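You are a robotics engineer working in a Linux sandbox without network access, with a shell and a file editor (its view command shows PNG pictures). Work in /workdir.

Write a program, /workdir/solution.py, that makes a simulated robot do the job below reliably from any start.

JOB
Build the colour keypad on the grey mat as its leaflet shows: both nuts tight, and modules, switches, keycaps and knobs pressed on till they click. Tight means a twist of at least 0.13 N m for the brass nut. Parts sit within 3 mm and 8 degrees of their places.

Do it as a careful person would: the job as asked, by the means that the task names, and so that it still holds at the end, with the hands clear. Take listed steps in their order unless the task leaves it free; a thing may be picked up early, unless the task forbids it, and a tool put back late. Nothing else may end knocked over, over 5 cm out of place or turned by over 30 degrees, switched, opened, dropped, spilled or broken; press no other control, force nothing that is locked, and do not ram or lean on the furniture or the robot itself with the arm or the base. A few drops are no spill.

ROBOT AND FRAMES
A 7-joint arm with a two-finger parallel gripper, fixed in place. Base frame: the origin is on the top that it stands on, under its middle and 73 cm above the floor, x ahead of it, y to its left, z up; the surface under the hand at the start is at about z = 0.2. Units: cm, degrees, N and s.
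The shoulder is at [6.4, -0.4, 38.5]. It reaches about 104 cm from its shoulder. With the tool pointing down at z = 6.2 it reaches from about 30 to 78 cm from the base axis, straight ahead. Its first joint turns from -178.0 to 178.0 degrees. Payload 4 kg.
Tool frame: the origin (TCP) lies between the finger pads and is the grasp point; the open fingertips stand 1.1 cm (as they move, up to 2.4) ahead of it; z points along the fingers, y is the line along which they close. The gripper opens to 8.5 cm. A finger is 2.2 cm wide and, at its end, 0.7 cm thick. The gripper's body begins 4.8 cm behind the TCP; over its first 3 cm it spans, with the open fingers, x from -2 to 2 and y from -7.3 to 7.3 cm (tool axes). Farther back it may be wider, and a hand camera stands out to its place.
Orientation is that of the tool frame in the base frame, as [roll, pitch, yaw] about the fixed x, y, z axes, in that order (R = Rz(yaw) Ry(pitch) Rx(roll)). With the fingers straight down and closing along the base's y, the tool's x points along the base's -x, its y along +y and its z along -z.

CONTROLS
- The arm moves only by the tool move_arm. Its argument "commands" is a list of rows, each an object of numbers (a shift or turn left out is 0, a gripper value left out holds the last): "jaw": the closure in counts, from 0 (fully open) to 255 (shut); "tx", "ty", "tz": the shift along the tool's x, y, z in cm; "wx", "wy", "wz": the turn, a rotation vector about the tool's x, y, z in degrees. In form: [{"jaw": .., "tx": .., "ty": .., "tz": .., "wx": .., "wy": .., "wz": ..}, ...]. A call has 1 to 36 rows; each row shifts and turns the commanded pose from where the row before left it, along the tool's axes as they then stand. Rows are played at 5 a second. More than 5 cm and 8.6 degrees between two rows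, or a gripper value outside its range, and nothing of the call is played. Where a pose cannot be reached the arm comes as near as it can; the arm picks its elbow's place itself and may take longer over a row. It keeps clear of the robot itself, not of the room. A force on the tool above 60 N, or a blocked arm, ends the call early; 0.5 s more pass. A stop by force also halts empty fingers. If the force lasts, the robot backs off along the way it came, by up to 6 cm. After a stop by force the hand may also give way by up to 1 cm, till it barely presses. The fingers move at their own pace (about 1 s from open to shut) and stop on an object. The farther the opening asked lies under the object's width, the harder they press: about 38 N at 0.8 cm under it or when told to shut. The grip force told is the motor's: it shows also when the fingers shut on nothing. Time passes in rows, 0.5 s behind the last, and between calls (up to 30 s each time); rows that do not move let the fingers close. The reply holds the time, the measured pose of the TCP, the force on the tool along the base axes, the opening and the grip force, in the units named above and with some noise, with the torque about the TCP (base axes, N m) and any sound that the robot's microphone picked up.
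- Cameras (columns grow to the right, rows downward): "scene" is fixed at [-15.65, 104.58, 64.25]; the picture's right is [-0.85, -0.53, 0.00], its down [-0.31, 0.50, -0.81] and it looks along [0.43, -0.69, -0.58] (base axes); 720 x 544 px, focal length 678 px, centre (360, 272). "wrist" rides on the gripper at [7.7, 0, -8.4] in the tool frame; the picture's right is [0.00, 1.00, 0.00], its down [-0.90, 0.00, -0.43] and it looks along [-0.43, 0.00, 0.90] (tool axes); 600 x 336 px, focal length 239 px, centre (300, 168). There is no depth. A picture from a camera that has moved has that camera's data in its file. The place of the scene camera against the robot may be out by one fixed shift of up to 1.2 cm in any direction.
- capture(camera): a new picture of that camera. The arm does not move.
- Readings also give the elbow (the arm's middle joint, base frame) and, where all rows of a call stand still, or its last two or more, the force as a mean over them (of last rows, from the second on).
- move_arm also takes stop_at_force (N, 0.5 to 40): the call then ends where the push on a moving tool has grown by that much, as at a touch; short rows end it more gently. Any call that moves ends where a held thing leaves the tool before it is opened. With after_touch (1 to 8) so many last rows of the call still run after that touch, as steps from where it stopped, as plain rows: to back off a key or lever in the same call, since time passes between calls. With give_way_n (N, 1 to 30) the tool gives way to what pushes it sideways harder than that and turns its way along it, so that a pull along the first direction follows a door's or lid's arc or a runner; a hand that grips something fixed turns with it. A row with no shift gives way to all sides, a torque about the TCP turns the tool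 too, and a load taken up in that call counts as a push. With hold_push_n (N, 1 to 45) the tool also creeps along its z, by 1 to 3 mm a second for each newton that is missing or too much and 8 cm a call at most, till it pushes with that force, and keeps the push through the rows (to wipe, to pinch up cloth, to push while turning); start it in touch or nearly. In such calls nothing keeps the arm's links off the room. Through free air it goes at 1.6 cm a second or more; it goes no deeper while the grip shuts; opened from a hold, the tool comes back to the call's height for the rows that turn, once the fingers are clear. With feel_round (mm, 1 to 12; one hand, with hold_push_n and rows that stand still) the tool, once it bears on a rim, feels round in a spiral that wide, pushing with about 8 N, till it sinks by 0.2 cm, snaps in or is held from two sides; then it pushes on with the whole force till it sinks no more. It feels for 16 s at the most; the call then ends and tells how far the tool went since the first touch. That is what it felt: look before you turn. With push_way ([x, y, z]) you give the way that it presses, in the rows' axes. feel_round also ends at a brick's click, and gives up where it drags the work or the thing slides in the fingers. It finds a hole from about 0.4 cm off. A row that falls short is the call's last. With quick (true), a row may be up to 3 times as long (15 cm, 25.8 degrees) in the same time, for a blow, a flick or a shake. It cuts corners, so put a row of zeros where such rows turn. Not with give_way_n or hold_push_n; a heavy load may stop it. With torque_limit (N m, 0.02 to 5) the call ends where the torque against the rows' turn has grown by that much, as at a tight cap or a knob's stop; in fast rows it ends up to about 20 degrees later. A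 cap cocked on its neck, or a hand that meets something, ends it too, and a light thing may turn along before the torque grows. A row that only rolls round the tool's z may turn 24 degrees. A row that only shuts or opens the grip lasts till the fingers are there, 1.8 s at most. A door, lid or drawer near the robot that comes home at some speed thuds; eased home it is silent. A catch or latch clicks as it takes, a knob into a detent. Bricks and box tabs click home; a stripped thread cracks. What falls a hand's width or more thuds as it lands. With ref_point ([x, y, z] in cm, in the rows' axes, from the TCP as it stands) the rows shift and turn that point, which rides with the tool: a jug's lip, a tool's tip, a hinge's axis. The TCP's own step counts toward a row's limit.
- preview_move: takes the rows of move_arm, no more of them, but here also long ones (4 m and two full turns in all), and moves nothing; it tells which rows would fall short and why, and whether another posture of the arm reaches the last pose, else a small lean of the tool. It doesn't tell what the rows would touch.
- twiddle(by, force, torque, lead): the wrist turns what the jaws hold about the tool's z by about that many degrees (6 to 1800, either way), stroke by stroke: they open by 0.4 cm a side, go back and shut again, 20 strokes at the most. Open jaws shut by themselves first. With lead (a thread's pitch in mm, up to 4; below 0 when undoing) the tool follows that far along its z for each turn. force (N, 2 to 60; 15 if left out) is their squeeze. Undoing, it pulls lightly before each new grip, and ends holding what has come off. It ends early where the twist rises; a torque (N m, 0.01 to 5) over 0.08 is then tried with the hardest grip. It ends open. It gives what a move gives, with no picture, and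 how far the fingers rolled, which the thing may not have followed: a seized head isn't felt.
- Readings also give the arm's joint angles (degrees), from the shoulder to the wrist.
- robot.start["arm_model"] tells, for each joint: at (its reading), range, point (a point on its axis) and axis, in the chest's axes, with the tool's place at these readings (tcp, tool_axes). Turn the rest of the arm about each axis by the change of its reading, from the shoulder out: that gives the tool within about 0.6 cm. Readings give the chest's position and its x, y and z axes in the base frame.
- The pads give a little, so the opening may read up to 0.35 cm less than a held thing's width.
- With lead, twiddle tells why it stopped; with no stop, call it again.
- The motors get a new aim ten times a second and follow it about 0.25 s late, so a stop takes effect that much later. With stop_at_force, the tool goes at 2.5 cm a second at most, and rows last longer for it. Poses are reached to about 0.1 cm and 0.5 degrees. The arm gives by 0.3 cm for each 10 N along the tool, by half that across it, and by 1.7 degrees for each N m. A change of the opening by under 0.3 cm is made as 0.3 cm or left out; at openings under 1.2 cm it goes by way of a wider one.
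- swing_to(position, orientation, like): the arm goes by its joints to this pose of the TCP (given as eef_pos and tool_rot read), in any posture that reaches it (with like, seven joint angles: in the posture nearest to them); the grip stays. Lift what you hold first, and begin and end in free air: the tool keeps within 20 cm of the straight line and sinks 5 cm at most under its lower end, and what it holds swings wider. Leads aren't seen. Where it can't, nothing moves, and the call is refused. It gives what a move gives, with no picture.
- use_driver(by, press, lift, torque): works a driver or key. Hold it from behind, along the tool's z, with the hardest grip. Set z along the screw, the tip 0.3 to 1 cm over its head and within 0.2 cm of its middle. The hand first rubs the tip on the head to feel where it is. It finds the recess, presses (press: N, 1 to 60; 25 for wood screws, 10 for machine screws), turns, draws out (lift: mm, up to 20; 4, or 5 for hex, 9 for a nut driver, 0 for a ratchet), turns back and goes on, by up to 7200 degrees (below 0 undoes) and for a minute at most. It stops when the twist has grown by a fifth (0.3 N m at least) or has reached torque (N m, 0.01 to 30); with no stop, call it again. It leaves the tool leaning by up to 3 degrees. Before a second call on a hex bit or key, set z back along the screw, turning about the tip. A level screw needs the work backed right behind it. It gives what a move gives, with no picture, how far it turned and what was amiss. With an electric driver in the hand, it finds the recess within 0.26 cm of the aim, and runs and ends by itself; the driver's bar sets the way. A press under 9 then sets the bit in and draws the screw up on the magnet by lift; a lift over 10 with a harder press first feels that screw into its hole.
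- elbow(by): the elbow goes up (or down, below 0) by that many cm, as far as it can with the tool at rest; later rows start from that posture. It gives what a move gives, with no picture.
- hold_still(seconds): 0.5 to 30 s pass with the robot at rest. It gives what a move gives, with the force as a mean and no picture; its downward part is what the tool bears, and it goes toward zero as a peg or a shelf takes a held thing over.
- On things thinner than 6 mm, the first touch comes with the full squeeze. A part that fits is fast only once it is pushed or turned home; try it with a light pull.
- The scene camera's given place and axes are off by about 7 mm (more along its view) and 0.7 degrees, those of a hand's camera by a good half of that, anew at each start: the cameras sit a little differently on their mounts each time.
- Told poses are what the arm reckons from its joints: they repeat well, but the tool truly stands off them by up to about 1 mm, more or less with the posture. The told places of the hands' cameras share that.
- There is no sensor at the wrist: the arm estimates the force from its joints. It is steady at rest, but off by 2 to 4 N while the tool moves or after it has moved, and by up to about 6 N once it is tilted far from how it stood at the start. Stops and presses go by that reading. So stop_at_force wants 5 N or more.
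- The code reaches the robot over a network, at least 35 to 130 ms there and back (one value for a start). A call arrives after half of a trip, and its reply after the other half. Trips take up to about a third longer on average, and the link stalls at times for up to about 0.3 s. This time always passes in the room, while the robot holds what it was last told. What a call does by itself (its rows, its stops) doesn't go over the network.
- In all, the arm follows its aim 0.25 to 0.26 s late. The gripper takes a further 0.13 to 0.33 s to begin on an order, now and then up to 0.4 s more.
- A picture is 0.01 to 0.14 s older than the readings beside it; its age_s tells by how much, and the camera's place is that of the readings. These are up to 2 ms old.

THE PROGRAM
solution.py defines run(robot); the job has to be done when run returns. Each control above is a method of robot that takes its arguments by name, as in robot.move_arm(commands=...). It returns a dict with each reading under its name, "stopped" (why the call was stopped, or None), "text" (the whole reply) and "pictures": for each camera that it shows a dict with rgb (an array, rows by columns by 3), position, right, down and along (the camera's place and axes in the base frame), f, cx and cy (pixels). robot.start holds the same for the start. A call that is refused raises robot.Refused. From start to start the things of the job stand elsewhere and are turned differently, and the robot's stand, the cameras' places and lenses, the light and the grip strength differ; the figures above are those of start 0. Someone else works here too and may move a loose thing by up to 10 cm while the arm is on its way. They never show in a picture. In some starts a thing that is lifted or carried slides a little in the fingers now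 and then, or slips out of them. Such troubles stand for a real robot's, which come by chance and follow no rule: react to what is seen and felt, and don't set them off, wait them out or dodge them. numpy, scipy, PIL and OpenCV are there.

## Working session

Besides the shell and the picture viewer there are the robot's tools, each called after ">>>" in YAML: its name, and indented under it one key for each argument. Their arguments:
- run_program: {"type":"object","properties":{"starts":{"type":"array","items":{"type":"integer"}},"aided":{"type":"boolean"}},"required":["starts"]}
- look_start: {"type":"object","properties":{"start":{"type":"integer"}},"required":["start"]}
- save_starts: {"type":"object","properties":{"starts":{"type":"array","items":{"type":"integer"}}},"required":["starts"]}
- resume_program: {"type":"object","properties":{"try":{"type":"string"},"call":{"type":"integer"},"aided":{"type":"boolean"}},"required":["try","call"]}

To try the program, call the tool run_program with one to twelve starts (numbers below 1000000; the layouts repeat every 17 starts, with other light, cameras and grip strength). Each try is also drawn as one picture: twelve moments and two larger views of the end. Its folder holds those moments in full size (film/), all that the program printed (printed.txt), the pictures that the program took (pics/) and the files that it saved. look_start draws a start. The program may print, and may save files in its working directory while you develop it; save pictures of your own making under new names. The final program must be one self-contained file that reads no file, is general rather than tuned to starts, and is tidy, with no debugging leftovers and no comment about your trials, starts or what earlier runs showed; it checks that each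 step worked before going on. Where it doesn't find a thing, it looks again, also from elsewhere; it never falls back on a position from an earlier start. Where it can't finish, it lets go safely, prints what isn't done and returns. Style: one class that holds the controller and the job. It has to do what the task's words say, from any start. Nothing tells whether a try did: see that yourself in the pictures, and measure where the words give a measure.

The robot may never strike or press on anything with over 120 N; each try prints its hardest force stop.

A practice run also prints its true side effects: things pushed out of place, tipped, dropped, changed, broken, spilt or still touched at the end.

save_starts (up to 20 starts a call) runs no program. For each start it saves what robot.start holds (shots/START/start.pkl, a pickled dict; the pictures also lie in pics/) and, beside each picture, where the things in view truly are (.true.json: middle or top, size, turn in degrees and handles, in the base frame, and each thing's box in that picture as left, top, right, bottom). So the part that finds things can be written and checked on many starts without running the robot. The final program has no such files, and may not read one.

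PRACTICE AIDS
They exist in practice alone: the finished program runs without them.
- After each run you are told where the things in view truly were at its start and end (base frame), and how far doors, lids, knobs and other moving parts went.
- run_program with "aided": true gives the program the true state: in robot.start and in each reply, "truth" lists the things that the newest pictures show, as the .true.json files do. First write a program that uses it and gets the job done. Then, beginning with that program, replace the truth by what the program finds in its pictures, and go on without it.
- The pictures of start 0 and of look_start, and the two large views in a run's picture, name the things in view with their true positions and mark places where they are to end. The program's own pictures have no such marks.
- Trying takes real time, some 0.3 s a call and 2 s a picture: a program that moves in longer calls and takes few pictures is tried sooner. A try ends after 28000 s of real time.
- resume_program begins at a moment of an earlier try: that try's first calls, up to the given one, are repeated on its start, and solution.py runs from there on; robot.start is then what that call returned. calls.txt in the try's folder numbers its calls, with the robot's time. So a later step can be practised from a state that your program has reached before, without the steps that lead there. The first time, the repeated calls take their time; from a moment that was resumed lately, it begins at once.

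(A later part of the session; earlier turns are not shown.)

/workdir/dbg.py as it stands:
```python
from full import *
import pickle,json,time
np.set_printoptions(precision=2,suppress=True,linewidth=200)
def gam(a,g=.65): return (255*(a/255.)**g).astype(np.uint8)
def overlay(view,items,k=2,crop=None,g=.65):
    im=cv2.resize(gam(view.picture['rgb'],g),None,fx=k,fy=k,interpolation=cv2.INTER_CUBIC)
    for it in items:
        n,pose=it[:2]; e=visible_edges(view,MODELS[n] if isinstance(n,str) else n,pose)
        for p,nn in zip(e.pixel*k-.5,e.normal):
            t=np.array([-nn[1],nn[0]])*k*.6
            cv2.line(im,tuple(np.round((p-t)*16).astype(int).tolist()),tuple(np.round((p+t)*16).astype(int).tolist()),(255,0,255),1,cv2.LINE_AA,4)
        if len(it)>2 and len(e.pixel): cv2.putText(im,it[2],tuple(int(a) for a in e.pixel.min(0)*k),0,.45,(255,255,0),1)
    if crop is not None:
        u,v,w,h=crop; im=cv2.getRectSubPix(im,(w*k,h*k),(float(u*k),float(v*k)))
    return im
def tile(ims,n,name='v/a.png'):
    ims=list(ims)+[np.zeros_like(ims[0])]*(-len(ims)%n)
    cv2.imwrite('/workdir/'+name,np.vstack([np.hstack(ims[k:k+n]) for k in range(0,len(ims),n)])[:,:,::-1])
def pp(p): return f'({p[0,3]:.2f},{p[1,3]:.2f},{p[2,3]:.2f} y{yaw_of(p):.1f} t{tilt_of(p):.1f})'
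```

```bash
cd /workdir && cat src/e_reach.py src/f_trouble.py src/g_controller.py src/h_survey.py
```

```text
# ------------------------------------------------------------------------------------ arm and room

SHOULDER = np.array([6.0, 0.0, 38.5])
HAND_LENGTH = 30.95
STRETCH = (27.0, 72.0)
STAND = [block("dark", 24, 35, 6, 10.5, 0, 3.5), block("dark", 21, 14, 0, 45, 0.5)]
ROBOT_SOLIDS = [block("dark", 24, 35, 6, 10.5, 0, 3.5), drum("dark", 12, 0, 6), drum("dark", 9, 10, 45)]
LEAFLET_FOOT, LEAFLET_SLOPE = 17.3, np.radians(60)
MAT_HALF = np.array([28.0, 16.0])
OTHER_KIT = [block("dark", 13.2, 22, 0, 5.5, -38.4, -3), block("dark", 51, 30, 0, 15, -64.5, 1)]
HOVER = 6.3
TIGHT = 0.17
JAW_OPENINGS = ((0.0, 0.48, 1.12, 1.84, 2.52, 3.52, 5.24, 6.84, 8.52), (255, 240, 220, 200, 180, 150, 100, 50, 0))


def upright(position, heading):
    """The tool pose with the fingers straight down and the camera's side toward the heading."""
    return frame(*position, heading) @ turn(x=180)


def heading_of(tool):
    return np.degrees(np.arctan2(tool[0, 1], -tool[1, 1]))


def wrist_of(tool):
    """The middle of the wrist, from the shoulder."""
    return tool[:3, 3] - HAND_LENGTH * tool[:3, 2] - SHOULDER


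def bearing_of(tool):
    wrist = wrist_of(tool)
    return np.degrees(np.arctan2(wrist[1], wrist[0]))


def in_reach(tool):
    return STRETCH[0] <= norm(wrist_of(tool)) <= STRETCH[1]


def leaned(tool, pivot, axis, angle):
    return shift(*pivot) @ turn(*(axis * angle)) @ shift(*-np.asarray(pivot)) @ tool


def backed(tool, distance):
    return tool @ shift(z=-distance)


def nearest_on(way, pose):
    """The pose nearest to a given one on the straight pieces between some poses."""
    def offset(other):
        step = inverse(pose) @ other
        return np.r_[step[:3, 3], rotation_vector(step) / 10]

    offsets = np.array([offset(other) for other in way])
    steps = np.diff(offsets, axis=0)
    shares = np.clip(-np.sum(offsets[:-1] * steps, 1) / np.maximum(np.sum(steps ** 2, 1), 1e-12), 0, 1)
    index = norm(offsets[:-1] + shares[:, None] * steps, axis=1).argmin()
    step = inverse(way[index]) @ way[index + 1]
    return way[index] @ shift(*(step[:3, 3] * shares[index])) @ turn(*(rotation_vector(step) * shares[index]))


def squared(grip):
    """A part's pose in the tool frame once the fingers have centred it and turned its faces flat against them."""
    across = np.sign(grip[1, 1]) * np.array([0.0, 1.0, 0.0])
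    swing = np.cross(grip[:3, 1], across)
    middle = carry(grip, (0, 0, 0.7))
    swing = np.degrees(np.arcsin(min(norm(swing), 1))) * unit(swing)
    return shift(middle[0], 0, middle[2]) @ turn(*swing) @ shift(*-middle) @ grip


def strung(outlines, count):
    """Points strung evenly along the sides of some outlines."""
    return np.vstack([outline + share * (np.roll(outline, 1, 0) - outline)
                      for outline in outlines for share in np.arange(count) / count])


@cache
def hand_points(opening):
    """Points on the outside of the fingers, the gripper, the camera and the wrist, in the tool frame."""
    tip, half = fingertip(opening), opening / 2
    fingers = [oblong(2.2, thick, tip - back, 0, side * (half + thick / 2))
               for side in (-1, 1) for back, thick in ((0, 0.7), (0.8, 0.75), (2.2, 1.3))]
    body = [oblong(3.2, 2.2, tip - 4.0, 0, side * (half + 1.1)) for side in (-1, 1)]
    body += [oblong(4, 2 * max(half + 3.1, 5.5), z) for z in (-4.0, -7.8)]
    body += [oblong(4, 4.5, z, 8.2) for z in (-7.5, -12)] + [oblong(4, 4.5, -13, -8)]
    body += [disc(4.8, z)[::2] for z in (-9, -15, -22, -30)]
    return np.vstack([strung(fingers, 5), strung(body, 2)])


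def bulk_points(thing):
    """Points on the outside of a thing, in its own frame."""
    return np.vstack([strung(body.levels, 5 if norm(body.high - body.low) < 8 else 30) for body in thing.bulk])


def distances(points, pose, solids):
    """The signed distance of each point from the nearest of the boxes round some solids."""
    low, high = np.array([body.low for body in solids]), np.array([body.high for body in solids])
    outside = np.abs(carry(inverse(pose), points)[:, None] - (low + high) / 2) - (high - low) / 2
    return (norm(outside.clip(0), axis=2) + outside.max(2).clip(max=0)).min(1)


class Trouble(Exception):
    """A step went wrong."""


class Slip(Trouble):
    """The held thing has left the fingers."""


class KeypadBuilder:
    """Drives the arm and builds the keypad."""

    def __init__(self, robot):
        self.robot = robot
        self.state = robot.start
        self.aim = self.tool()
        self.opening = self.state["grip_width"]
        nominal = heading_of(self.aim) - bearing_of(self.aim)
        self.roll = self.state["joint angles"][6] + wrap(nominal - self.state["joint angles"][6])
        self.mount = inverse(self.aim) @ told_camera(robot.start["pictures"]["wrist"])
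        self.neutral = neutral_colour(robot.start["pictures"]["wrist"]["rgb"])
        self.mat = None
        self.things = []
        self.held = None
        self.keypad = None
        self.done = []

    # ---- moving

    def tool(self):
        pose = shift(*self.state["eef_pos"])
        pose[:3, :3] = Rotation.from_euler("xyz", self.state["tool_rot"], degrees=True).as_matrix()
        return pose

    def call(self, control, **arguments):
        self.state = getattr(self.robot, control)(**arguments)
        return self.state

    def rows_along(self, path):
        rows = []
        for start, end in zip([self.aim, *path], path):
            step = inverse(start) @ end
            rows.append(dict(zip(("tx", "ty", "tz", "wx", "wy", "wz"),
                                 np.r_[step[:3, 3], rotation_vector(step)].tolist())))
        return rows

    def play(self, path, opening=None, **options):
        """Moves through a list of poses; tells whether it came to the end without a stop."""
        for first in range(0, len(path), 36):
            piece = path[first:first + 36]
            rows = self.rows_along(piece)
            if opening is not None:
                self.opening = opening
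                rows[0]["jaw"] = float(np.interp(opening, *JAW_OPENINGS))
            self.call("move_arm", commands=rows, **options)
            stopped = bool(self.state["stopped"])
            way = [self.aim, *piece]
            for pose in piece + [self.tool()]:
                self.roll += wrap(heading_of(pose) - bearing_of(pose) - self.roll)
            if "hold_push_n" in options:
                self.aim = self.tool()
            elif stopped:
                self.aim = nearest_on(way, self.tool()) if "row's line" in self.state["text"] else self.tool()
            else:
                self.aim = piece[-1]
            self.check_hold()
            if stopped:
                return False
        return True

    def check_hold(self):
        if self.held and (self.state["grip_width"] < PARTS[self.held.kind].width - 0.7
                          or "left the tool" in (self.state["stopped"] or "")):
            raise Slip(f"the {self.held.kind} slipped out of the fingers")

    def align(self, goal, within=0.035, lever=1.0):
        """Makes the last short way to a pose in free air, as exactly as the arm can; lever weighs the turn."""
        for _ in range(2):
            self.call("swing_to", position=goal[:3, 3].tolist(), like=list(self.state["joint angles"]),
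                      orientation=Rotation.from_matrix(goal[:3, :3]).as_euler("xyz", degrees=True).tolist())
            self.aim = self.tool() if self.state["stopped"] else goal
            self.check_hold()
            error = inverse(goal) @ self.tool()
            if norm(error[:2, 3]) + lever * abs(error[1, 0]) < within:
                break

    def roll_at(self, goal):
        """How far the wrist would stand rolled from its middle at a pose."""
        roll = wrap(heading_of(goal) - bearing_of(goal))
        other = roll - np.sign(roll) * 360
        return other if abs(other) < 190 and abs(other - self.roll) < abs(roll - self.roll) else roll

    def line(self, start, goal, stride=4.5, sweep=None):
        """Poses on the straight way between two poses; sweep is the turn about the vertical."""
        first, last = heading_of(start), heading_of(goal)
        sweep = wrap(last - first) if sweep is None else sweep
        lean = rotation_vector(inverse(turn(z=-first) @ start) @ turn(z=-last) @ goal)
        way = goal[:3, 3] - start[:3, 3]
        count = int(max(1, np.ceil(norm(way) / stride), np.ceil((abs(sweep) + norm(lean)) / 8)))
        return [nudged(start, np.r_[way * share, 0, 0, sweep * share]) @ turn(*(lean * share))
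                for share in np.arange(1, count + 1) / count]

    def glide(self, goal, opening=None, stride=4.5, rest=0, **options):
        return self.play(self.line(self.aim, goal, stride) + [goal] * rest, opening, **options)

    def route(self, goal, height):
        """Up to a height of the TCP, across within reach, and down to the goal."""
        def raised(pose):
            return shift(z=max(0.0, height - pose[2, 3])) @ pose
        sweep = self.roll_at(goal) - self.roll + wrap(bearing_of(goal) - bearing_of(self.aim))
        sweep += wrap(heading_of(goal) - heading_of(self.aim) - sweep)
        across = self.line(raised(self.aim), raised(goal), 4.0, sweep)
        for index, pose in enumerate(across[:-1]):
            wrist = wrist_of(pose)
            radius = np.sqrt(max(np.clip(norm(wrist), *STRETCH) ** 2 - wrist[2] ** 2, 0))
            across[index] = shift(*(unit(wrist[:2]) * radius - wrist[:2])) @ pose
        path = [self.aim]
        for pose in [raised(self.aim), *across, goal]:
            if not np.allclose(pose, path[-1], atol=1e-4):
                path += self.line(path[-1], pose, 4.9)
        return path[1:]

    def travel(self, goal, opening=None, rest=2):
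        """Goes to a pose by the lowest route that clears everything."""
        lowest = HOVER + fingertip(self.state["grip_width"] if opening is None else opening)
        routes = []
        for height in (lowest, lowest + 4, lowest + 9, lowest + 16):
            path = self.route(goal, height)
            room = min((self.room(pose, self.state["grip_width"]) for pose in path if pose[2, 3] > lowest - 0.01), default=9)
            routes.append((room, path))
            if room > 1.0:
                break
        if not self.play(max(routes, key=lambda entry: entry[0])[1] + [goal] * rest, opening):
            raise Trouble(f"the arm was stopped on its way: {self.state['stopped']}")

    def clearances(self, points, ignore=()):
        """How far each of some points is from the room and the things in it."""
        if self.mat is None:
            return np.full(len(points), np.inf)
        on_mat = carry(inverse(self.mat), points)
        leaflet = (LEAFLET_FOOT - on_mat[:, 1]) * np.sin(LEAFLET_SLOPE) + on_mat[:, 2] * np.cos(LEAFLET_SLOPE)
        low, high = points.min(0) - 5, points.max(0) + 5
        near = [thing for thing in self.things if thing not in ignore and (
            thing.kind not in SMALL or np.all((low < thing.pose[:3, 3]) & (thing.pose[:3, 3] < high)))]
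        return np.min([leaflet, distances(points, np.eye(4), STAND), distances(points, self.mat, OTHER_KIT),
                       *(distances(points, thing.pose, thing.bulk) for thing in near)], axis=0)

    def room(self, tool, opening, ignore=()):
        """The clearance of the hand and what it holds."""
        points = hand_points(round(opening, 1))
        if self.held:
            points = np.vstack([points, carry(self.held.grip, bulk_points(self.held))])
        return self.clearances(carry(tool, points), ignore).min()

    def floor_at(self, point):
        return MAT_TOP if np.all(np.abs(carry(inverse(self.mat), point)[:2]) < MAT_HALF) else 0.0

    # ---- looking

    def look(self):
        picture, tool = self.robot.capture(camera="wrist")["pictures"]["wrist"], self.tool()
        view = make_view(picture, tool @ self.mount, self.neutral)
        view.tool = tool
        view.blockers = [(tool, finger_solids(self.state["grip_width"]))]
        if self.held:
            view.blockers.append((tool @ self.held.grip, self.held.bulk))
        return view

    def behind(self, view, things):
        """The view with what some things hide left out."""
        return SimpleNamespace(**{**vars(view), "blockers": view.blockers + [
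            (thing.pose, thing.bulk) for thing in things]})

    def viewpoint(self, target, distance, heading, pitch=12.0):
        """A pose from which the camera looks down on a point, leaning only as far as it has to."""
        tool = upright((0, 0, 0), heading) @ turn(y=pitch)
        sight = self.mount[:3, 3] + distance * np.array([-np.sin(np.radians(12)), 0, np.cos(np.radians(12))])
        tool = shift(*(target - carry(tool, sight))) @ tool
        axis = np.cross(UP, unit(np.append(target[:2] - SHOULDER[:2], 0)))
        for angle in sorted(range(-44, 45, 4), key=abs):
            pose = leaned(tool, target, axis, angle)
            low = carry(pose, hand_points(round(self.opening, 1)))[:, 2].min()
            if in_reach(pose) and low > HOVER - 1 and self.room(pose, self.opening) > 1.5:
                return pose
        return None

    def look_at(self, target, distance, headings, pitch=12.0):
        for heading in headings:
            pose = self.viewpoint(np.asarray(target, float), distance, heading, pitch)
            if pose is not None:
                self.travel(pose)
                return self.look()
        return None

    # ---- taking stock

    def take_mat(self, pose):
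        """Keeps the mat's frame with its y toward the leaflet, which stands on the side away from the robot."""
        self.mat = pose if carry(inverse(pose), SHOULDER)[1] < 0 else pose @ turn(z=180)

    def views_of_the_table(self):
        """First the scene camera's picture, then pictures from high above, all round the robot."""
        picture = self.robot.start["pictures"]["scene"]
        yield [make_view(picture, told_camera(picture), neutral_colour(picture["rgb"]))]
        views = []
        for bearing in range(-100, 101, 40):
            self.travel(turn(z=bearing) @ upright((48, 0, 40), 0) @ turn(y=22))
            views.append(self.look())
        yield views

    def find_mat(self):
        for views in self.views_of_the_table():
            self.take_mat(scan(views, MODELS["mat"], MAT_TOP, (15, 0), 65, 1.5, range(180), True).pose)
            yaw = yaw_of(self.mat)
            view = self.look_at(carry(self.mat, (0, 4, 0)), 46, [yaw + 90])
            if view:
                found = scan([view], MODELS["mat"], MAT_TOP, self.mat[:2, 3], 6, 2.5, yaw + np.arange(-5, 6), True)
                self.take_mat(refine([view], MODELS["mat"], found.pose).pose)
                if found.score > 0.15:
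                    spots = project(view, carry(self.mat, MODELS["mat"].point * 0.8))
                    self.neutral = np.median(sample(cv2.blur(view.picture["rgb"], (5, 5)), spots[None])[0], axis=0)
                    return
            self.mat = None
        raise Trouble("the grey mat was not found")

    def survey(self, rows=(-18, -3.5, 11), columns=(-22, 0, 22)):
        heading, views = yaw_of(self.mat) + 90, []
        for index, across in enumerate(rows):
            for along in columns[::(-1) ** index]:
                views.append(self.look_at(carry(self.mat, (along, across, 0)), 23, [heading, heading + 180]))
        return [view for view in views if view]

    def search(self, views, kind, middle, within, heights):
        """The likeliest pose of a large part that lies at one of some heights, or None."""
        found = max((scan(views, OUTLINES[kind], z, middle, within, 3.5, range(0, PARTS[kind].period, 2))
                     for z in heights), key=lambda entry: entry.score)
        return refine_long(views, MODELS[kind], found.pose).pose if found.score > PARTS[kind].chance else None

    def calibrate_camera(self, plate, far_views):
        """Finds how the wrist camera sits, from near and far views of the plate; gives the plate's pose."""
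        radial = np.degrees(np.arctan2(plate[1, 3], plate[0, 3] - SHOULDER[0]))
        views = [self.look_at(carry(plate, (along, 0, 0.3)), 18.5, [radial + heading], pitch)
                 for along, heading, pitch in ((-4, -100, 0), (-4, 0, 20), (4, 0, -12), (4, 100, 0))]
        views = [view for view in views if view]
        if len(views) < 3:
            return None
        rough = calibrate(views, self.mount, plate, 1.0)
        level = RACK_TOP if rough.plate[2, 3] > 0.7 else MAT_TOP
        fit = calibrate(views, rough.mount, shift(z=level - rough.plate[2, 3]) @ rough.plate, 1e-3)
        if fit.support < 0.4:
            return None
        for view in far_views:
            view.camera = view.tool @ fit.mount
            if refine([view], MODELS["plate"], fit.plate).support > 0.45:
                views.append(view)
        fit = calibrate(views, fit.mount, fit.plate, 1e-3)
        self.mount = fit.mount
        return fit.plate

    def take_stock(self):
        self.find_mat()
        for _ in range(3):
            views = self.survey()
            plate = self.search(views, "plate", self.mat[:2, 3], 36, [RACK_TOP])
            if plate is not None and (plate := self.calibrate_camera(plate, views)) is not None:
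                break
        else:
            raise Trouble("the plate was not found")
        for view in views:
            view.camera = view.tool @ self.mount
        self.take_mat(refine(views, MODELS["mat"], self.mat, reaches=(12, 10, 8, 6, 4, 3, 2)).pose)
        self.things = [Thing("plate", plate)]
        for kind, heights in (("board", [RACK_TOP, MAT_TOP]), ("base", [MAT_TOP]), ("rack", [MAT_TOP])):
            middle, within = (self.mat[:2, 3], 11) if kind == "rack" else (self.mat[:2, 3], 38)
            pose = self.search([self.behind(view, self.things) for view in views], kind, middle, within, heights)
            if pose is not None:
                self.things.append(Thing(kind, pose))
        for view in views:
            self.note_parts(view, unproject(view, view.centre - (0, 40), 0), 24)

    def on_our_side(self, point):
        """Whether a point lies where this kit's parts can: not under the robot, the leaflet or the other kit."""
        along, across, _ = carry(inverse(self.mat), point)
        other_kit = along < -31 and across > -17
        return not other_kit and across < LEAFLET_FOOT and norm(point[:2]) > 13 and abs(along) < 45 and across > -36

    def note_parts(self, view, middle, within):
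        """Adds what a view shows of small parts round a point to the evidence for each of them."""
        view = self.behind(view, [thing for thing in self.things if thing.kind not in SMALL])
        view.blockers.append((np.eye(4), ROBOT_SOLIDS))
        marks = [mark for mark in blobs(view, middle, within + 1.5) if self.on_our_side(mark.point)]
        fits = []
        for mark in marks:
            for kind in SMALL:
                if norm(mark.colour[1:] - PARTS[kind].hue) < 0.42:
                    poses = [frame(*mark.point[:2], self.floor_at(mark.point), yaw)
                             for yaw in range(0, PARTS[kind].period, 10 if PARTS[kind].period > 15 else 15)]
                    fits.append(locate(view, kind, poses, max(PARTS[kind].width / 2.4, 1.0)))
        for thing in self.things:
            if thing.kind in SMALL and norm(thing.pose[:2, 3] - middle[:2]) < within:
                fits.append(locate(view, thing.kind, [thing.pose @ turn(z=yaw) for yaw in (-8, 0, 8)], 0.5))
        fits = sorted((fit for fit in fits if fit and fit.score > 0.2), key=lambda fit: -fit.score)
        for fit in fits:
            fit.merit = max(fit.score - PARTS[fit.kind].chance, -0.03)
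        for fit in fits:
            if any(other.kind not in KEYS and other.kind != fit.kind and apart(other.pose, fit.pose) < 1.7
                   and other.merit > (0 if fit.kind in KEYS else max(fit.merit, 0)) for other in fits):
                fit.merit = -0.15
        kept = []
        for thing in self.things:
            if thing.kind in SMALL:
                same = [fit for fit in fits if fit.kind == thing.kind and apart(fit.pose, thing.pose) < 1.2]
                fits = [fit for fit in fits if fit not in same]
                if same:
                    thing.merit += same[0].merit
                    thing.pose, thing.score = same[0].pose, same[0].score
                elif norm(thing.pose[:2, 3] - middle[:2]) < within and in_sight(
                        view, carry(thing.pose, oblong(2, 2, 0.9))).all():
                    if all(norm(mark.point[:2] - thing.pose[:2, 3]) > 1.7 for mark in marks):
                        continue
                    thing.merit, thing.score = thing.merit - 0.2, 0.0
            if thing.kind not in SMALL or thing.merit > 0:
                kept.append(thing)
        for fit in fits:
            if fit.merit > 0 and not any(
                    fit.kind == thing.kind and apart(fit.pose, thing.pose) < 1.2 for thing in kept):
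                kept.append(fit)
        self.things = kept
```

```bash
cd /workdir && cat src/i_hand.py
```

```text
    # ---- picking up and putting down

    def namesakes(self, thing):
        """A thing and every other guess at what lies in its place."""
        return [other for other in self.things if other is thing
                or thing.kind in SMALL and other.kind in SMALL and apart(other.pose, thing.pose) < 1.5]

    def forget(self, things):
        self.things = [thing for thing in self.things if thing not in things]

    def grasp_options(self, thing, yaw):
        """Ways to take a thing that is to end at some yaw on the keypad, the handiest first."""
        entry, options = PARTS[thing.kind], []
        grip = 0.1 if thing.kind in SMALL and self.on_the_edge(thing) else entry.grip
        for spin in range(0, 360, min(entry.period, 180)):
            pose = thing.pose @ turn(z=spin)
            heading = np.degrees(np.arctan2(-pose[0, 1], pose[1, 1]))
            later = abs(self.roll_at(upright(self.keypad.pose[:3, 3], yaw + spin))) if entry.period == 360 else 0
            for along in [0] if thing.kind in SMALL else np.arange(-10, 10.1, 0.5):
                centre = carry(pose, (along, 0, grip + 0.5))
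                straight = upright(centre + UP * (fingertip(entry.width) - 0.5), heading)
                for lean in range(-36, 37, 6):
                    tool = leaned(straight, centre, straight[:3, 1], lean)
                    lowest = carry(tool, oblong(2.2, entry.width, fingertip(entry.width)))[:, 2].min()
                    tool = tool @ shift(z=min(0, lowest - self.floor_at(centre) - 0.05) / -tool[2, 2])
                    if in_reach(tool) and in_reach(backed(tool, 5)):
                        roll = max(abs(self.roll_at(tool)), later)
                        cost = 0.5 * abs(lean) + 8 * bool(lean) + 2 * abs(along) + roll / 60
                        options += [SimpleNamespace(tool=tool, opening=min(entry.width + 2 * gap, 8.5), spin=spin,
                                                    lean=lean, along=along, cost=cost + extra)
                                    for gap, extra in ((0.7, 0), (0.35, 3))]
        return sorted(options, key=lambda option: option.cost)

    def plan_grasp(self, thing):
        """The handiest way to take a thing that keeps the hand clear of the others, or None."""
        ignore, best = self.namesakes(thing), None
        for option in self.grasp_options(thing, yaw_of(self.keypad.pose))[:400]:
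            option.room = min(self.room(backed(option.tool, back), option.opening, ignore) - 0.1 * back
                              for back in (0, 1.2, 2.5, 5))
            if option.room > 0.25:
                return option
            if option.room > (best.room if best else -0.1):
                best = option
        return best

    def approach(self, tool, opening=None):
        """Goes to where the fingertips wait over a pose, and looks."""
        tips = carry(tool, (0, 0, fingertip(self.opening if opening is None else opening)))
        self.travel(backed(tool, max(HOVER - tips[2], 2.0) / -tool[2, 2]), opening)
        return self.look()

    def close_in(self, goal, force=9.0, stride=0.5):
        """Goes straight to a pose, feeling for anything in the way; tells whether it got there."""
        return self.glide(goal, stride=stride, rest=1, stop_at_force=force)

    def set_opening(self, opening):
        self.play([self.aim], opening)

    def check_place(self, thing, view):
        """Corrects a thing's pose by a view; tells whether it is still there."""
        if thing.kind in SMALL:
            self.note_parts(view, thing.pose[:3, 3], 6.5)
            return thing in self.things and thing.score > PARTS[thing.kind].chance - 0.08
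        fit = refine_long([view], MODELS[thing.kind], thing.pose)
        self.trace("check", thing.kind, fit.support, inverse(thing.pose) @ fit.pose)
        if fit.support > 0.3:
            thing.pose = fit.pose
            self.note_parts(view, thing.pose[:3, 3], 9)
        return fit.support > 0.3

    def pick_up(self, thing):
        """Takes a thing and lifts it clear; gives the grasp used, or None if the thing was not as expected."""
        entry = PARTS[thing.kind]
        for _ in range(3):
            plan = self.plan_grasp(thing)
            if plan is None:
                raise Trouble(f"there is no room to take the {thing.kind}")
            before = thing.pose
            if not self.check_place(thing, self.approach(plan.tool, plan.opening)):
                return None
            turned = wrap(yaw_of(thing.pose) - yaw_of(before), entry.period)
            thing.pose = thing.pose @ turn(z=yaw_of(before) + (turned if entry.period > 15 else 0) - yaw_of(thing.pose))
            plan.tool = thing.pose @ inverse(before) @ plan.tool
            room = min(self.room(backed(plan.tool, back), plan.opening, self.namesakes(thing)) for back in (0, 2))
            if apart(thing.pose, before) < 0.8 and abs(yaw_of(inverse(before) @ thing.pose)) < 8 \
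                    and room > min(plan.room, 0.25) - 0.15:
                break
        else:
            return None
        self.trace("grasp", thing.kind, thing.pose, thing.score, thing.merit, plan.lean, plan.along, plan.room)
        above = self.aim
        self.glide(backed(plan.tool, 2.2))
        arrived = self.close_in(plan.tool)
        if arrived:
            self.set_opening(0.0 if entry.width < 2.5 else entry.width - 1.5)
        if not arrived or abs(self.state["grip_width"] - entry.width + 0.1) > 0.4:
            self.set_opening(plan.opening)
            self.glide(above)
            return None
        pose = thing.pose @ turn(z=plan.spin if entry.period < 180 else 0)
        thing.grip = squared(inverse(self.tool()) @ pose)
        self.forget(self.namesakes(thing))
        self.held = thing
        self.glide(backed(self.aim, norm(above[:3, 3] - self.aim[:3, 3])), stride=1.5)
        return plan

    def release(self, rise=4.0):
        """Opens the fingers a little and draws them back."""
        width, self.held = self.state["grip_width"], None
        self.set_opening(min(width + (0.7 if width < 5 else 1.3), 8.5))
        self.glide(backed(self.aim, rise), rest=2)

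    def set_down(self, poses):
        """Puts the held thing down at the first of some poses that the hand can get to."""
        thing = self.held
        for pose in poses:
            goal = pose @ inverse(thing.grip)
            if in_reach(goal) and in_reach(backed(goal, 5)) and abs(self.roll_at(goal)) < 165 and min(
                    self.room(backed(goal, back), self.state["grip_width"] + 1) for back in (0, 2.5, 5)) > 0.4:
                break
        else:
            raise Trouble(f"there is no room to put the {thing.kind} down")
        self.trace("set down", thing.kind, pose)
        self.travel(shift(z=1.5) @ goal, rest=0)
        self.close_in(shift(z=0.03) @ goal, 6.0, 0.3)
        thing.pose, thing.merit = pose, 1.0
        self.things.append(thing)
        self.release()

    def free_poses(self, near):
        """Upright poses for a small part on free spots of the mat, the nearest to a point first."""
        spots = carry(self.mat, [(along, across, 0) for along in range(-24, 25, 2) for across in range(-13, 14, 2)])
        spots = spots[np.abs(norm(spots[:, :2] - SHOULDER[:2], axis=1) - 49) < 17]
        room = self.clearances(spots + UP)
        cost = norm(spots - near, axis=1) + 30 * (3.5 - room).clip(0)
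        for spot in spots[np.argsort(cost)][:60]:
            poses = [frame(*spot, yaw) for yaw in range(0, 360, 30)]
            yield from sorted(poses, key=lambda pose: abs(self.roll_at(pose @ inverse(self.held.grip)) - self.roll))

    def put_aside(self):
        self.set_down(self.free_poses(self.aim[:3, 3]))

    def on_the_edge(self, thing):
        """Whether a small part lies so near the mat's edge that it may stand askew."""
        return abs((np.abs(carry(inverse(self.mat), thing.pose[:3, 3])[:2]) - MAT_HALF).max()) < 1.6

    def candidates(self, kind):
        """The likely places of a kind of part, the surest first."""
        def lead(thing):
            return thing.merit - max((other.merit for other in self.namesakes(thing) if other is not thing), default=0)
        return sorted((thing for thing in self.things if thing.kind == kind and lead(thing) > 0),
                      key=lambda thing: -lead(thing))

    def look_round(self, point):
        """Notes the small parts within a hand's length of a point."""
        radial = np.degrees(np.arctan2(point[1], point[0] - SHOULDER[0]))
        for heading in (radial - 60, radial + 60):
            view = self.look_at(np.append(point[:2], 0), 22, [heading, heading + 180])
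            if view:
                self.note_parts(view, point, 14)

    def find(self, kind):
        for attempt in range(3):
            if found := self.candidates(kind):
                return found[0]
            self.trace("search", kind)
            views = self.survey((-24, -10, 4, 12), (-26, -9, 9, 26))
            if kind in SMALL:
                for view in views:
                    self.note_parts(view, unproject(view, view.centre - (0, 40), 0), 24)
            else:
                pose = self.search([self.behind(view, self.things) for view in views], kind, self.mat[:2, 3], 38,
                                   [RACK_TOP, MAT_TOP])
                if pose is not None:
                    self.things.append(Thing(kind, pose))
        raise Trouble(f"the {kind} was not found")

    def fetch(self, kind):
        """Takes a part so that it hangs straight under the fingers."""
        for _ in range(8):
            thing = self.find(kind)
            plan = self.pick_up(thing)
            if plan is None:
                self.trace("missed", kind, thing.pose, thing.score)
                self.forget([thing])
                self.look_round(thing.pose[:3, 3])
            elif kind in SMALL and (plan.lean or self.on_the_edge(thing)):
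                self.put_aside()
            else:
                return
        raise Trouble(f"the {kind} could not be taken")
```

```bash
cd /workdir && cat src/j_keypad.py src/z_run.py dev.py
```

```text
    # ---- the keypad

    def fit_keypad(self, views):
        """Corrects the keypad's pose by some views; tells whether they show it near where it was thought to be."""
        top = STEPS[min(max(len(self.done) - 1, 0), 2)]
        cover = SimpleNamespace(pose=self.keypad.pose, bulk=[
            body for step in self.done[3:] for body in moved(PARTS[step.kind].bulk, step.seat)])
        fit = refine_long([self.behind(view, [cover]) for view in views], MODELS[top.kind], self.keypad.pose @ top.seat)
        self.trace("keypad", fit.support, inverse(self.keypad.pose) @ fit.pose @ inverse(top.seat))
        if fit.support > 0.25:
            self.keypad.pose = fit.pose @ inverse(top.seat)
        return fit.support > 0.25

    def measure_keypad(self):
        for _ in range(3):
            yaw = yaw_of(self.keypad.pose)
            headings = sorted((yaw - 90, yaw + 90), key=lambda heading: abs(
                self.roll_at(upright(self.keypad.pose[:3, 3], heading))))
            views = [self.look_at(carry(self.keypad.pose, (along, 0, 1)), 17, headings, 0) for along in (-5, 5)]
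            if self.fit_keypad([view for view in views if view]):
                return
            top = STEPS[min(max(len(self.done) - 1, 0), 2)]
            pose = self.search(self.survey(), top.kind, self.keypad.pose[:2, 3], 20, [MAT_TOP + top.seat[2, 3]])
            if pose is not None:
                self.keypad.pose = pose @ inverse(top.seat)
        raise Trouble("the keypad was not found")

    def suits_keypad(self, pose, margin):
        """Whether the keypad would lie wholly on the mat, with both studs where the hand can stand over them."""
        corners = carry(inverse(self.mat) @ pose, oblong(25, 7, 0))[:, :2]
        radii = norm(carry(pose, [(x, 0, 0) for x in STUDS])[:, :2] - SHOULDER[:2], axis=1)
        return np.all(np.abs(corners) < MAT_HALF - margin) and np.all(np.abs(radii - 49.5) < 21.5 - 2 * margin)

    def keypad_spot(self):
        """The best place on the mat for the keypad, and the small parts that lie in its way."""
        others = [thing for thing in self.things if thing is not self.keypad]
        outlines = [carry(thing.pose, bulk_points(thing)) * [1, 1, 0] + UP for thing in others]
        points, firsts = np.vstack(outlines), np.cumsum([0] + [len(outline) for outline in outlines[:-1]])
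        best = None
        for along, across, yaw in product(range(-15, 16), np.arange(-11.5, 12, 0.5), (0, -15, 15)):
            pose = self.mat @ frame(along, across, 0, yaw)
            if self.suits_keypad(pose, 0.7):
                gaps = np.minimum.reduceat(distances(points, pose, PARTS["base"].bulk[:1]), firsts)
                near = [thing for thing, gap in zip(others, gaps) if gap < (1.0 if thing.kind in SMALL else 1.8)]
                cost = (sum(20 if thing.kind in SMALL else 1000 for thing in near) + abs(yaw) / 5
                        + 0.2 * apart(pose, self.keypad.pose) + 2 * np.sum((2.5 - gaps).clip(0, 1.5)))
                if best is None or cost < best[0]:
                    best = cost, pose, near
        if best is None or best[0] >= 1000:
            raise Trouble("there is no room for the keypad on the mat")
        return best[1:]

    def clear_away(self, thing, spot):
        """Moves a small part to a free place outside a spot that is kept for the keypad."""
        if self.pick_up(thing):
            kept = Thing("base", spot)
            self.things.append(kept)
            try:
                self.put_aside()
            finally:
                self.forget([kept])
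        else:
            self.forget([thing])
            self.look_round(thing.pose[:3, 3])

    def lay_out_keypad(self):
        """Sees to it that the keypad lies on the mat and within reach."""
        for _ in range(10):
            if self.suits_keypad(self.keypad.pose, 0.0):
                return
            spot, in_the_way = self.keypad_spot()
            self.trace("spot", inverse(self.mat) @ spot, [thing.kind for thing in in_the_way])
            if in_the_way:
                self.clear_away(in_the_way[0], spot)
                continue
            if self.pick_up(self.keypad):
                turns = (0, 180) if not self.done[1:] else (0,)
                self.set_down(sorted((spot @ turn(z=spin) for spin in turns), key=lambda pose: abs(
                    self.roll_at(pose @ inverse(self.keypad.grip)) - self.roll)))
            self.measure_keypad()
        raise Trouble("the base could not be laid on the mat")

    # ---- fitting the parts

    def goal_for(self, step):
        """The tool pose that brings the held part to its seat; of two, the one whose camera sees more of the keypad."""
        def cost(goal):
            inward = goal[:3, 0] @ (self.keypad.pose[:3, 3] + self.keypad.pose[:3, 0] * 2 - goal[:3, 3]) > 0
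            return abs(self.roll_at(goal)) - 60 * inward
        spins = (0,) if PARTS[step.kind].period == 360 else (0, 180)
        return min((self.keypad.pose @ step.seat @ turn(z=spin) @ inverse(self.held.grip) for spin in spins), key=cost)

    def height_over(self, goal):
        return self.tool()[2, 3] - goal[2, 3]

    def fit_in_hand(self, view):
        """Where the held part sits in the fingers, and how well the view bears that out."""
        thing = self.held
        doubt = (0.3, 0.02, 0.1, 0.5, 3, 0.5) if thing.kind in SMALL else (0.5, 0.1, 0.2, 1, 3, 1)
        bare = SimpleNamespace(**{**vars(view), "blockers": view.blockers[:1]})
        fit = refine([bare], MODELS[thing.kind], view.tool @ thing.grip, doubt, axes=view.tool[:3, :3])
        grip = inverse(view.tool) @ fit.pose
        self.trace("in hand", thing.kind, fit.support, grip[:3, 3] - thing.grip[:3, 3],
                   rotation_vector(grip @ inverse(thing.grip)))
        return grip, fit.support

    def line_up(self, step, offset=np.eye(4)):
        """Brings the held part exactly over its seat, just clear of the keypad; gives the tool's pose when seated."""
        goal, large = self.goal_for(step), step.kind not in SMALL
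        if large:
            side = np.sign(carry(inverse(goal), self.aim[:3, 3])[1])
            self.travel(shift(z=4) @ goal @ shift(y=8 * side))
        else:
            self.travel(shift(z=3) @ goal)
        view, before = self.look(), self.keypad.pose
        grip, _ = self.fit_in_hand(view)
        if large:
            self.held.grip = grip
        if not self.fit_keypad([view]) or apart(before, self.keypad.pose) > (0.2 if large else 1.0):
            self.measure_keypad()
        elif large:
            self.keypad.pose = before
        goal = self.goal_for(step) @ offset
        ready = shift(z=PARTS[step.kind].entry + 0.3) @ goal
        if apart(self.aim, ready) > 1.2:
            self.travel(shift(z=1.0) @ ready, rest=0)
        if not self.close_in(ready, 6.0):
            raise Trouble(f"the {step.kind} met something over its place")
        self.align(ready, *((0.05, 10) if large else ()))
        return goal

    def lay_on(self, step):
        """Lowers the board or the plate over the studs."""
        loose = max(0.1, -0.05 - PARTS[step.kind].grip)
        for along, across in ((0, 0), (0, 0), (0.09, 0), (-0.09, 0), (0, 0.09), (0, -0.09)):
            goal = self.line_up(step, shift(along, across))
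            self.close_in(shift(z=loose) @ goal, 6.0, 0.15)
            self.trace("lowered", self.height_over(goal))
            if self.height_over(goal) < loose + 0.3:
                break
            self.glide(shift(z=4) @ goal)
            self.measure_keypad()
        else:
            raise Trouble(f"the {step.kind} did not go over the studs")
        self.release(5.0)
        view, seat = self.look(), self.keypad.pose @ step.seat
        fit = refine([view], MODELS[step.kind], seat, FREE)
        self.trace("laid", fit.support, inverse(seat) @ fit.pose)
        if fit.support < 0.3 or tilt_of(fit.pose) > 2.5 or norm(fit.pose[:3, 3] - seat[:3, 3]) > 0.45:
            raise Trouble(f"the {step.kind} does not lie flat in its place")
        self.keypad.pose = refine([view], MODELS[step.kind], seat).pose @ inverse(step.seat)

    def twiddle(self, by, torque):
        self.call("twiddle", by=by, force=15, torque=torque, lead=0.7)
        self.aim, self.opening, joint = self.tool(), self.state["grip_width"], self.state["joint angles"][6]
        self.roll = joint + wrap(heading_of(self.aim) - bearing_of(self.aim) - joint)
        return self.state["fingers rolled"]

    def tighten(self):
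        rolled = 0.0
        while rolled < 3200:
            rolled += self.twiddle(1800, TIGHT)
            if self.state["stopped"]:
                break
        self.trace("turned", rolled)
        for _ in range(3):
            if self.twiddle(40, TIGHT + 0.02) < 5:
                break

    def screw_on(self, step):
        """Starts a nut on its stud, and turns it till it is tight."""
        goal = self.line_up(step)
        self.close_in(goal, 5.0, 0.08)
        self.trace("touch", self.height_over(goal))
        if self.height_over(goal) > 0.6:
            self.play([self.aim] * 5, hold_push_n=8, feel_round=3)
            self.trace("felt", self.height_over(goal))
        if self.height_over(goal) > 0.6:
            raise Trouble("the nut did not go onto its stud")
        self.play([self.aim @ turn(z=20 * count) for count in range(1, 5)], hold_push_n=5)
        self.held = None
        self.tighten()
        self.glide(backed(self.aim, 4))

    def clicked(self):
        return "snap" in str(self.state.get("heard"))

    def press_on(self, step):
        """Presses a part home till it clicks."""
        goal = self.line_up(step)
        self.close_in(shift(z=-0.1) @ goal, 5.0, 0.08)
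        self.trace("touch", self.height_over(goal))
        clicked = self.clicked()
        pushes = [{"hold_push_n": 22}, {"hold_push_n": 30}, {"hold_push_n": 26, "feel_round": 3}]
        for options in pushes[::-1] if self.height_over(goal) > 0.33 else pushes:
            if not clicked:
                self.play([self.aim] * 6, **options)
                clicked = self.clicked()
                self.trace("pressed", clicked, self.height_over(goal))
        self.play([self.aim] * 3, hold_push_n=2)
        if not clicked:
            raise Trouble(f"the {step.kind} did not click home")
        self.release()

    def attempt(self, step):
        self.lay_out_keypad()
        if step.kind == "base":
            self.measure_keypad()
            if self.keypad.pose[:3, 0] @ self.mat[:3, 0] < 0:
                self.keypad.pose = self.keypad.pose @ turn(z=180)
            return
        self.fetch(step.kind)
        {"board": self.lay_on, "plate": self.lay_on, "nut": self.screw_on}.get(step.kind, self.press_on)(step)
        self.keypad.bulk = self.keypad.bulk + moved(PARTS[step.kind].bulk, step.seat)

    def fit(self, step):
        """Does a step of the leaflet, and tries again where that goes wrong."""
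        for _ in range(6):
            try:
                self.attempt(step)
            except Slip as trouble:
                self.trace("TROUBLE", trouble)
                thing, self.held = self.held, None
                self.after_slip(thing)
            except Trouble as trouble:
                self.trace("TROUBLE", trouble)
                if not self.held or step.kind not in SMALL:
                    raise
                self.glide(backed(self.aim, 3))
                self.put_aside()
            else:
                self.done.append(step)
                return
        raise Trouble(f"the {step.kind} could not be fitted")

    def after_slip(self, thing):
        point = carry(self.tool(), thing.grip[:3, 3])
        if thing is self.keypad:
            self.things.append(thing)
            thing.pose = frame(*point[:2], MAT_TOP, yaw_of(self.tool() @ thing.grip))
            self.measure_keypad()
        else:
            self.look_round(point)

    def trace(self, *values):
        pass

    def build(self):
        try:
            self.take_stock()
            self.keypad = self.find("base")
            for step in STEPS:
                self.fit(step)
        except (Trouble, self.robot.Refused) as trouble:
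            print(f"Stopped: {trouble}. Not done: {', '.join(step.kind for step in STEPS[len(self.done):])}.")
        self.held = None
        self.glide(shift(z=10) @ self.aim)


def run(robot):
    KeypadBuilder(robot).build()
import sys,os,traceback; sys.path.insert(0,'/workdir')
from dbg import *
from devrec import Rec
def fmt(v):
    if isinstance(v,np.ndarray): return pp(v) if v.shape==(4,4) else str(v)
    if isinstance(v,(float,np.floating)): return f'{v:.2f}'
    return str(v)
class Dev(KeypadBuilder):
    short=False
    def trace(s,*a): s.robot.P('>',*map(fmt,a))
    def truths(s,word): return [(t['centre'],t['yaw'],t['tilt'],t['foot_top_z']) for t in s.robot.truth or [] if word in t['name']]
    def fit(s,step):
        pickle.dump({k:v for k,v in vars(s).items() if k not in('robot','state')},open(f'st_{s.robot.n}.pkl','wb'))
        s.robot.P('=====',len(s.done),step.kind,'call',s.robot.n)
        if not s.done: s.robot.P(' '.join(k+':'+','.join(f'{t.merit*10:.0f}' for t in s.things if t.kind==k) for k in SMALL))
        try: super().fit(step)
        except Trouble as e:
            if len(s.done)<3: raise
            print('SKIP',len(s.done),step.kind,e); s.done.append(step)
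            if s.held: s.release()
    def after_slip(s,thing):
        s.slips=getattr(s,'slips',[])+[thing.kind]
        s.call('hold_still',seconds=1); super().after_slip(thing); s.trace('truth',s.truths(thing.kind))
    def tighten(s):
        if s.short: s.twiddle(100,TIGHT)
        else: super().tighten()
def main(robot,cls=Dev):
    r=Rec(robot); b=cls(r)
    try: b.build()
    except Exception: r.P(traceback.format_exc()); print('CRASH',traceback.format_exc()[-300:])
    print('done',len(b.done),'slips',getattr(b,'slips',[]))
```

```bash
cd /workdir && cat devrec.py dbg.py data.py ed.py lg.sh show.py t1.py; ls runs/ | tail -30; ls runs/019_start31 runs/019_start31/pics
```

```text
import pickle,time,numpy as np,sys,cv2
SKIP=('stopped','text','time','eef_pos','tool_rot','contact_force','wrist_torque','grip_width','gripper_force','joint angles','elbow',"joints allow a turn about the tool's z of",'chest position','chest axes','truth','pictures','arm_model')
class Rec:
    def __init__(s,r):
        s.r=r; s.start=r.start; s.Refused=r.Refused; s.f=open('log.txt','w'); s.pk=open('rec.pkl','wb'); s.n=0; s.t0=time.time(); s.truth=r.start.get('truth')
        pickle.dump(('start',{},r.start),s.pk)
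    def P(s,*a): print(*a,file=s.f,flush=True)
    def __getattr__(s,name):
        fn=getattr(s.r,name)
        def call(**kw):
            o=fn(**kw); s.n+=1
            if o.get('truth'): s.truth=o['truth']
            q=dict(o); q['pictures']={c:{**{k:v for k,v in p.items() if k!='rgb'},'png':cv2.imencode('.png',p['rgb'])[1]} for c,p in o.get('pictures',{}).items()}
            pickle.dump((name,kw,q),s.pk); s.pk.flush()
            a={k:(round(v,2) if isinstance(v,float) else v) for k,v in kw.items() if k not in('commands','position','like','orientation')}
            if 'eef_pos' in o:
                s.P(f"#{s.n} {name[:4]}{len(kw.get('commands',''))}",a or '',o['eef_pos'],o['tool_rot'],'F',o['contact_force'],'Tz',o['wrist_torque'][2],'w',o['grip_width'],o['gripper_force'],(o['stopped'] or '')[:150].replace('the force on the tool changed by as much as was asked; the commanded pose now lies on the row','TOUCH').replace("'s line, as far along as the tool got",''),{k:v for k,v in o.items() if k not in SKIP and k!='mean force' and not k.startswith('stopped')} or '','j',[round(j) for j in o['joint angles']],f"t{o['time']} r{time.time()-s.t0:.0f}")
            else: s.P(f'#{s.n} {name}',o['text'] if name!='capture' else '')
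            return o
        return call
def load(run):
    import cv2,glob
    f=open(run+'/rec.pkl','rb'); out=[]
    while True:
        try: out.append(pickle.load(f))
        except EOFError: break
    files={c:sorted(glob.glob(f'{run}/pics/*_{c}.png'),key=lambda s:int(s.split('/')[-1].split('_')[0]))[1:] for c in ('wrist','scene')}
    for i,(n,kw,o) in enumerate(out):
        if n=='capture':
            for c,p in o['pictures'].items():
                if 'png' in p: p['rgb']=cv2.imdecode(p['png'],1)
                else: p['rgb']=cv2.imread(files[c].pop(0))[:,:,::-1].copy()
    return out
from full import *
import pickle,json,time
np.set_printoptions(precision=2,suppress=True,linewidth=200)
def gam(a,g=.65): return (255*(a/255.)**g).astype(np.uint8)
def overlay(view,items,k=2,crop=None,g=.65):
    im=cv2.resize(gam(view.picture['rgb'],g),None,fx=k,fy=k,interpolation=cv2.INTER_CUBIC)
    for it in items:
        n,pose=it[:2]; e=visible_edges(view,MODELS[n] if isinstance(n,str) else n,pose)
        for p,nn in zip(e.pixel*k-.5,e.normal):
            t=np.array([-nn[1],nn[0]])*k*.6
            cv2.line(im,tuple(np.round((p-t)*16).astype(int).tolist()),tuple(np.round((p+t)*16).astype(int).tolist()),(255,0,255),1,cv2.LINE_AA,4)
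        if len(it)>2 and len(e.pixel): cv2.putText(im,it[2],tuple(int(a) for a in e.pixel.min(0)*k),0,.45,(255,255,0),1)
    if crop is not None:
        u,v,w,h=crop; im=cv2.getRectSubPix(im,(w*k,h*k),(float(u*k),float(v*k)))
    return im
def tile(ims,n,name='v/a.png'):
    ims=list(ims)+[np.zeros_like(ims[0])]*(-len(ims)%n)
    cv2.imwrite('/workdir/'+name,np.vstack([np.hstack(ims[k:k+n]) for k in range(0,len(ims),n)])[:,:,::-1])
def pp(p): return f'({p[0,3]:.2f},{p[1,3]:.2f},{p[2,3]:.2f} y{yaw_of(p):.1f} t{tilt_of(p):.1f})'
from dbg import *
from devrec import load
def survey_data(run):
    L=load('runs/'+run); S=pickle.load(open(f'runs/{run}/state.pkl','rb')); st=L[0][2]
    tool=shift(*st['eef_pos']); tool[:3,:3]=Rotation.from_euler('xyz',st['tool_rot'],degrees=True).as_matrix()
    told=inverse(tool)@told_camera(st['pictures']['wrist']); V=[]
    for n,kw,o in L:
        if n=='capture' and 'wrist' in o['pictures']:
            p=o['pictures']['wrist']; t=told_camera(p)@inverse(told)
            v=make_view(p,t@S['mount'],S['neutral']); v.tool=t; v.blockers=[(t,finger_solids(8.5))]; V.append(v)
    S['V']=V; S['start']=st
    return S
RUNS={0:'006_start0',2:'006_start2',4:'007_start4',6:'007_start6',7:'007_start7',8:'007_start8',9:'007_start9',**{k:f'008_start{k}' for k in (1,3,5,10,11,12,13,14,15,16)}}
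def truth(k):
    return json.load(open(f'shots/{k}/pics/000_scene.true.json'))['things']
def ortho(V,mat,z,scale=14,u=(-38,42),v=(-32,19)):
    X,Y=np.meshgrid(np.arange(*u,1/scale),np.arange(v[1],v[0],-1/scale))
    G=carry(mat,np.dstack([X,Y,np.full_like(X,z-.2)])); acc=0;W=0
    for w in V:
        seen=in_sight(w,G.reshape(-1,3)).reshape(X.shape)
        ray=unit(G-w.camera[:3,3]); wt=seen*ray[...,2]**24/norm(G-w.camera[:3,3],axis=2)**2
        acc=acc+wt[...,None]*sample(w.picture['rgb'].astype(np.float32),project(w,G)); W=W+wt
    return (acc/np.maximum(W,1e-20)[...,None]).astype(np.uint8)
def tool_of(o):
    t=shift(*o['eef_pos']); t[:3,:3]=Rotation.from_euler('xyz',o['tool_rot'],degrees=True).as_matrix(); return t
class Run:
    def __init__(s,run):
        import glob
        s.L=load('runs/'+run); s.run=run
        s.ns=sorted(int(f.split('_')[-1][:-4]) for f in glob.glob(f'runs/{run}/st_*.pkl'))
        s.S=s.state(s.ns[-1])
    def state(s,n): return pickle.load(open(f'runs/{s.run}/st_{max(k for k in s.ns if k<=max(n,s.ns[0]))}.pkl','rb'))
    def view(s,i):
        o=next(s.L[j][2] for j in range(i,-1,-1) if 'eef_pos' in s.L[j][2]); t=tool_of(o)
        v=make_view(s.L[i][2]['pictures']['wrist'],t@s.S['mount'],s.S['neutral']); v.tool=t; v.blockers=[(t,finger_solids(o['grip_width']))]; v.truth=s.L[i][2].get('truth'); v.width=o['grip_width']; return v
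    def builder(s,n):
        b=KeypadBuilder.__new__(KeypadBuilder); vars(b).update(s.state(n)); b.state=next(s.L[j][2] for j in range(n,-1,-1) if 'eef_pos' in s.L[j][2]); return b
def sub(f, old, new, n=1):
    f='src/'+f if '/' not in f else f
    s=open(f).read(); assert s.count(old)>=1, (f, old); open(f,'w').write(s.replace(old,new,n))
def between(f, a, b, new):
    f='src/'+f if '/' not in f else f
    s=open(f).read(); i=s.index(a); j=s.index(b,i) if b else len(s); open(f,'w').write(s[:i]+new+s[j:])
#!/bin/bash
# lg.sh RUN from to : compact log between call numbers
awk -v a="#$2" -v b="#$3" '$1==a{p=1} p{print} $1==b{exit}' /workdir/runs/$1/log.txt | sed -e 's/; the commanded pose is now the measured one//g' -e "s/{'stopped in[^}]*}//" -e 's/ r[0-9]*$//' -e 's/ Tz [-0-9.]*//' -e "s/stop_at_force/s/; s/hold_push_n/h/" | cut -c1-${4:-210}
from data import *
import sys
L=load('runs/'+sys.argv[1]); a=sys.argv[2:]
if len(a)==1 and '-' in a[0]:
    lo,hi=map(int,a[0].split('-')); I=[i for i in range(lo,min(hi+1,len(L))) if L[i][0]=='capture']
else: I=list(map(int,a))
ims=[]
for i in I:
    im=gam(L[i][2]['pictures']['wrist']['rgb']).copy(); cv2.putText(im,str(i),(3,18),0,.7,(255,255,0),2); ims.append(im)
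tile(ims,3 if len(ims)>4 else 2)
from data import *
import sys
def crop(v,p,s=70,k=5,items=()):
    u=project(v,p); return overlay(v,items,k=k,crop=(u[0],u[1],s,s))
if __name__=='__main__':
    R=Run('018_start3'); ims=[]
    for i,p in ((200,(17.8,61.3,1)),(222,(17.8,61.3,1)),(276,(17.8,61.3,1)),(282,None),(186+4,None),(313,(9.7,70.8,1))):
        v=R.view(i); ims.append(crop(v,carry(v.tool,(0,0,2.2)) if p is None else p))
    tile(ims,3)
007_start9
008_start1
008_start10
008_start11
008_start12
008_start13
008_start14
008_start15
008_start16
008_start3
008_start5
009_start4
010_start0
011_start4
012_start4
013_start4
014_start4
015_start4
016_start4
017_start4
018_start3
018_start7
019_start18
019_start19
019_start23
019_start27
019_start30
019_start31
019_start4
019_start7
runs/019_start31:
calls.txt
film
film.png
log.txt
pics
printed.txt
rec.pkl
solution.py

runs/019_start31/pics:
000_scene.json
000_scene.png
000_wrist.json
000_wrist.png
003_wrist.json
003_wrist.png
005_wrist.json
005_wrist.png
011_wrist.json
011_wrist.png
013_wrist.json
013_wrist.png
015_wrist.json
015_wrist.png
017_wrist.json
017_wrist.png
020_wrist.json
020_wrist.png
023_wrist.json
023_wrist.png
```

```bash
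cd /workdir && ./lg.sh 019_start31 0 30 260; cat runs/019_start31/printed.txt
```

```text
Stopped: the grey mat was not found. Not done: base, board, plate, nut, nut, radio, screen, switch, switch, switch, switch, switch, switch, red, green, blue, yellow, white, purple, knob, knob.
done 0 slips []
```

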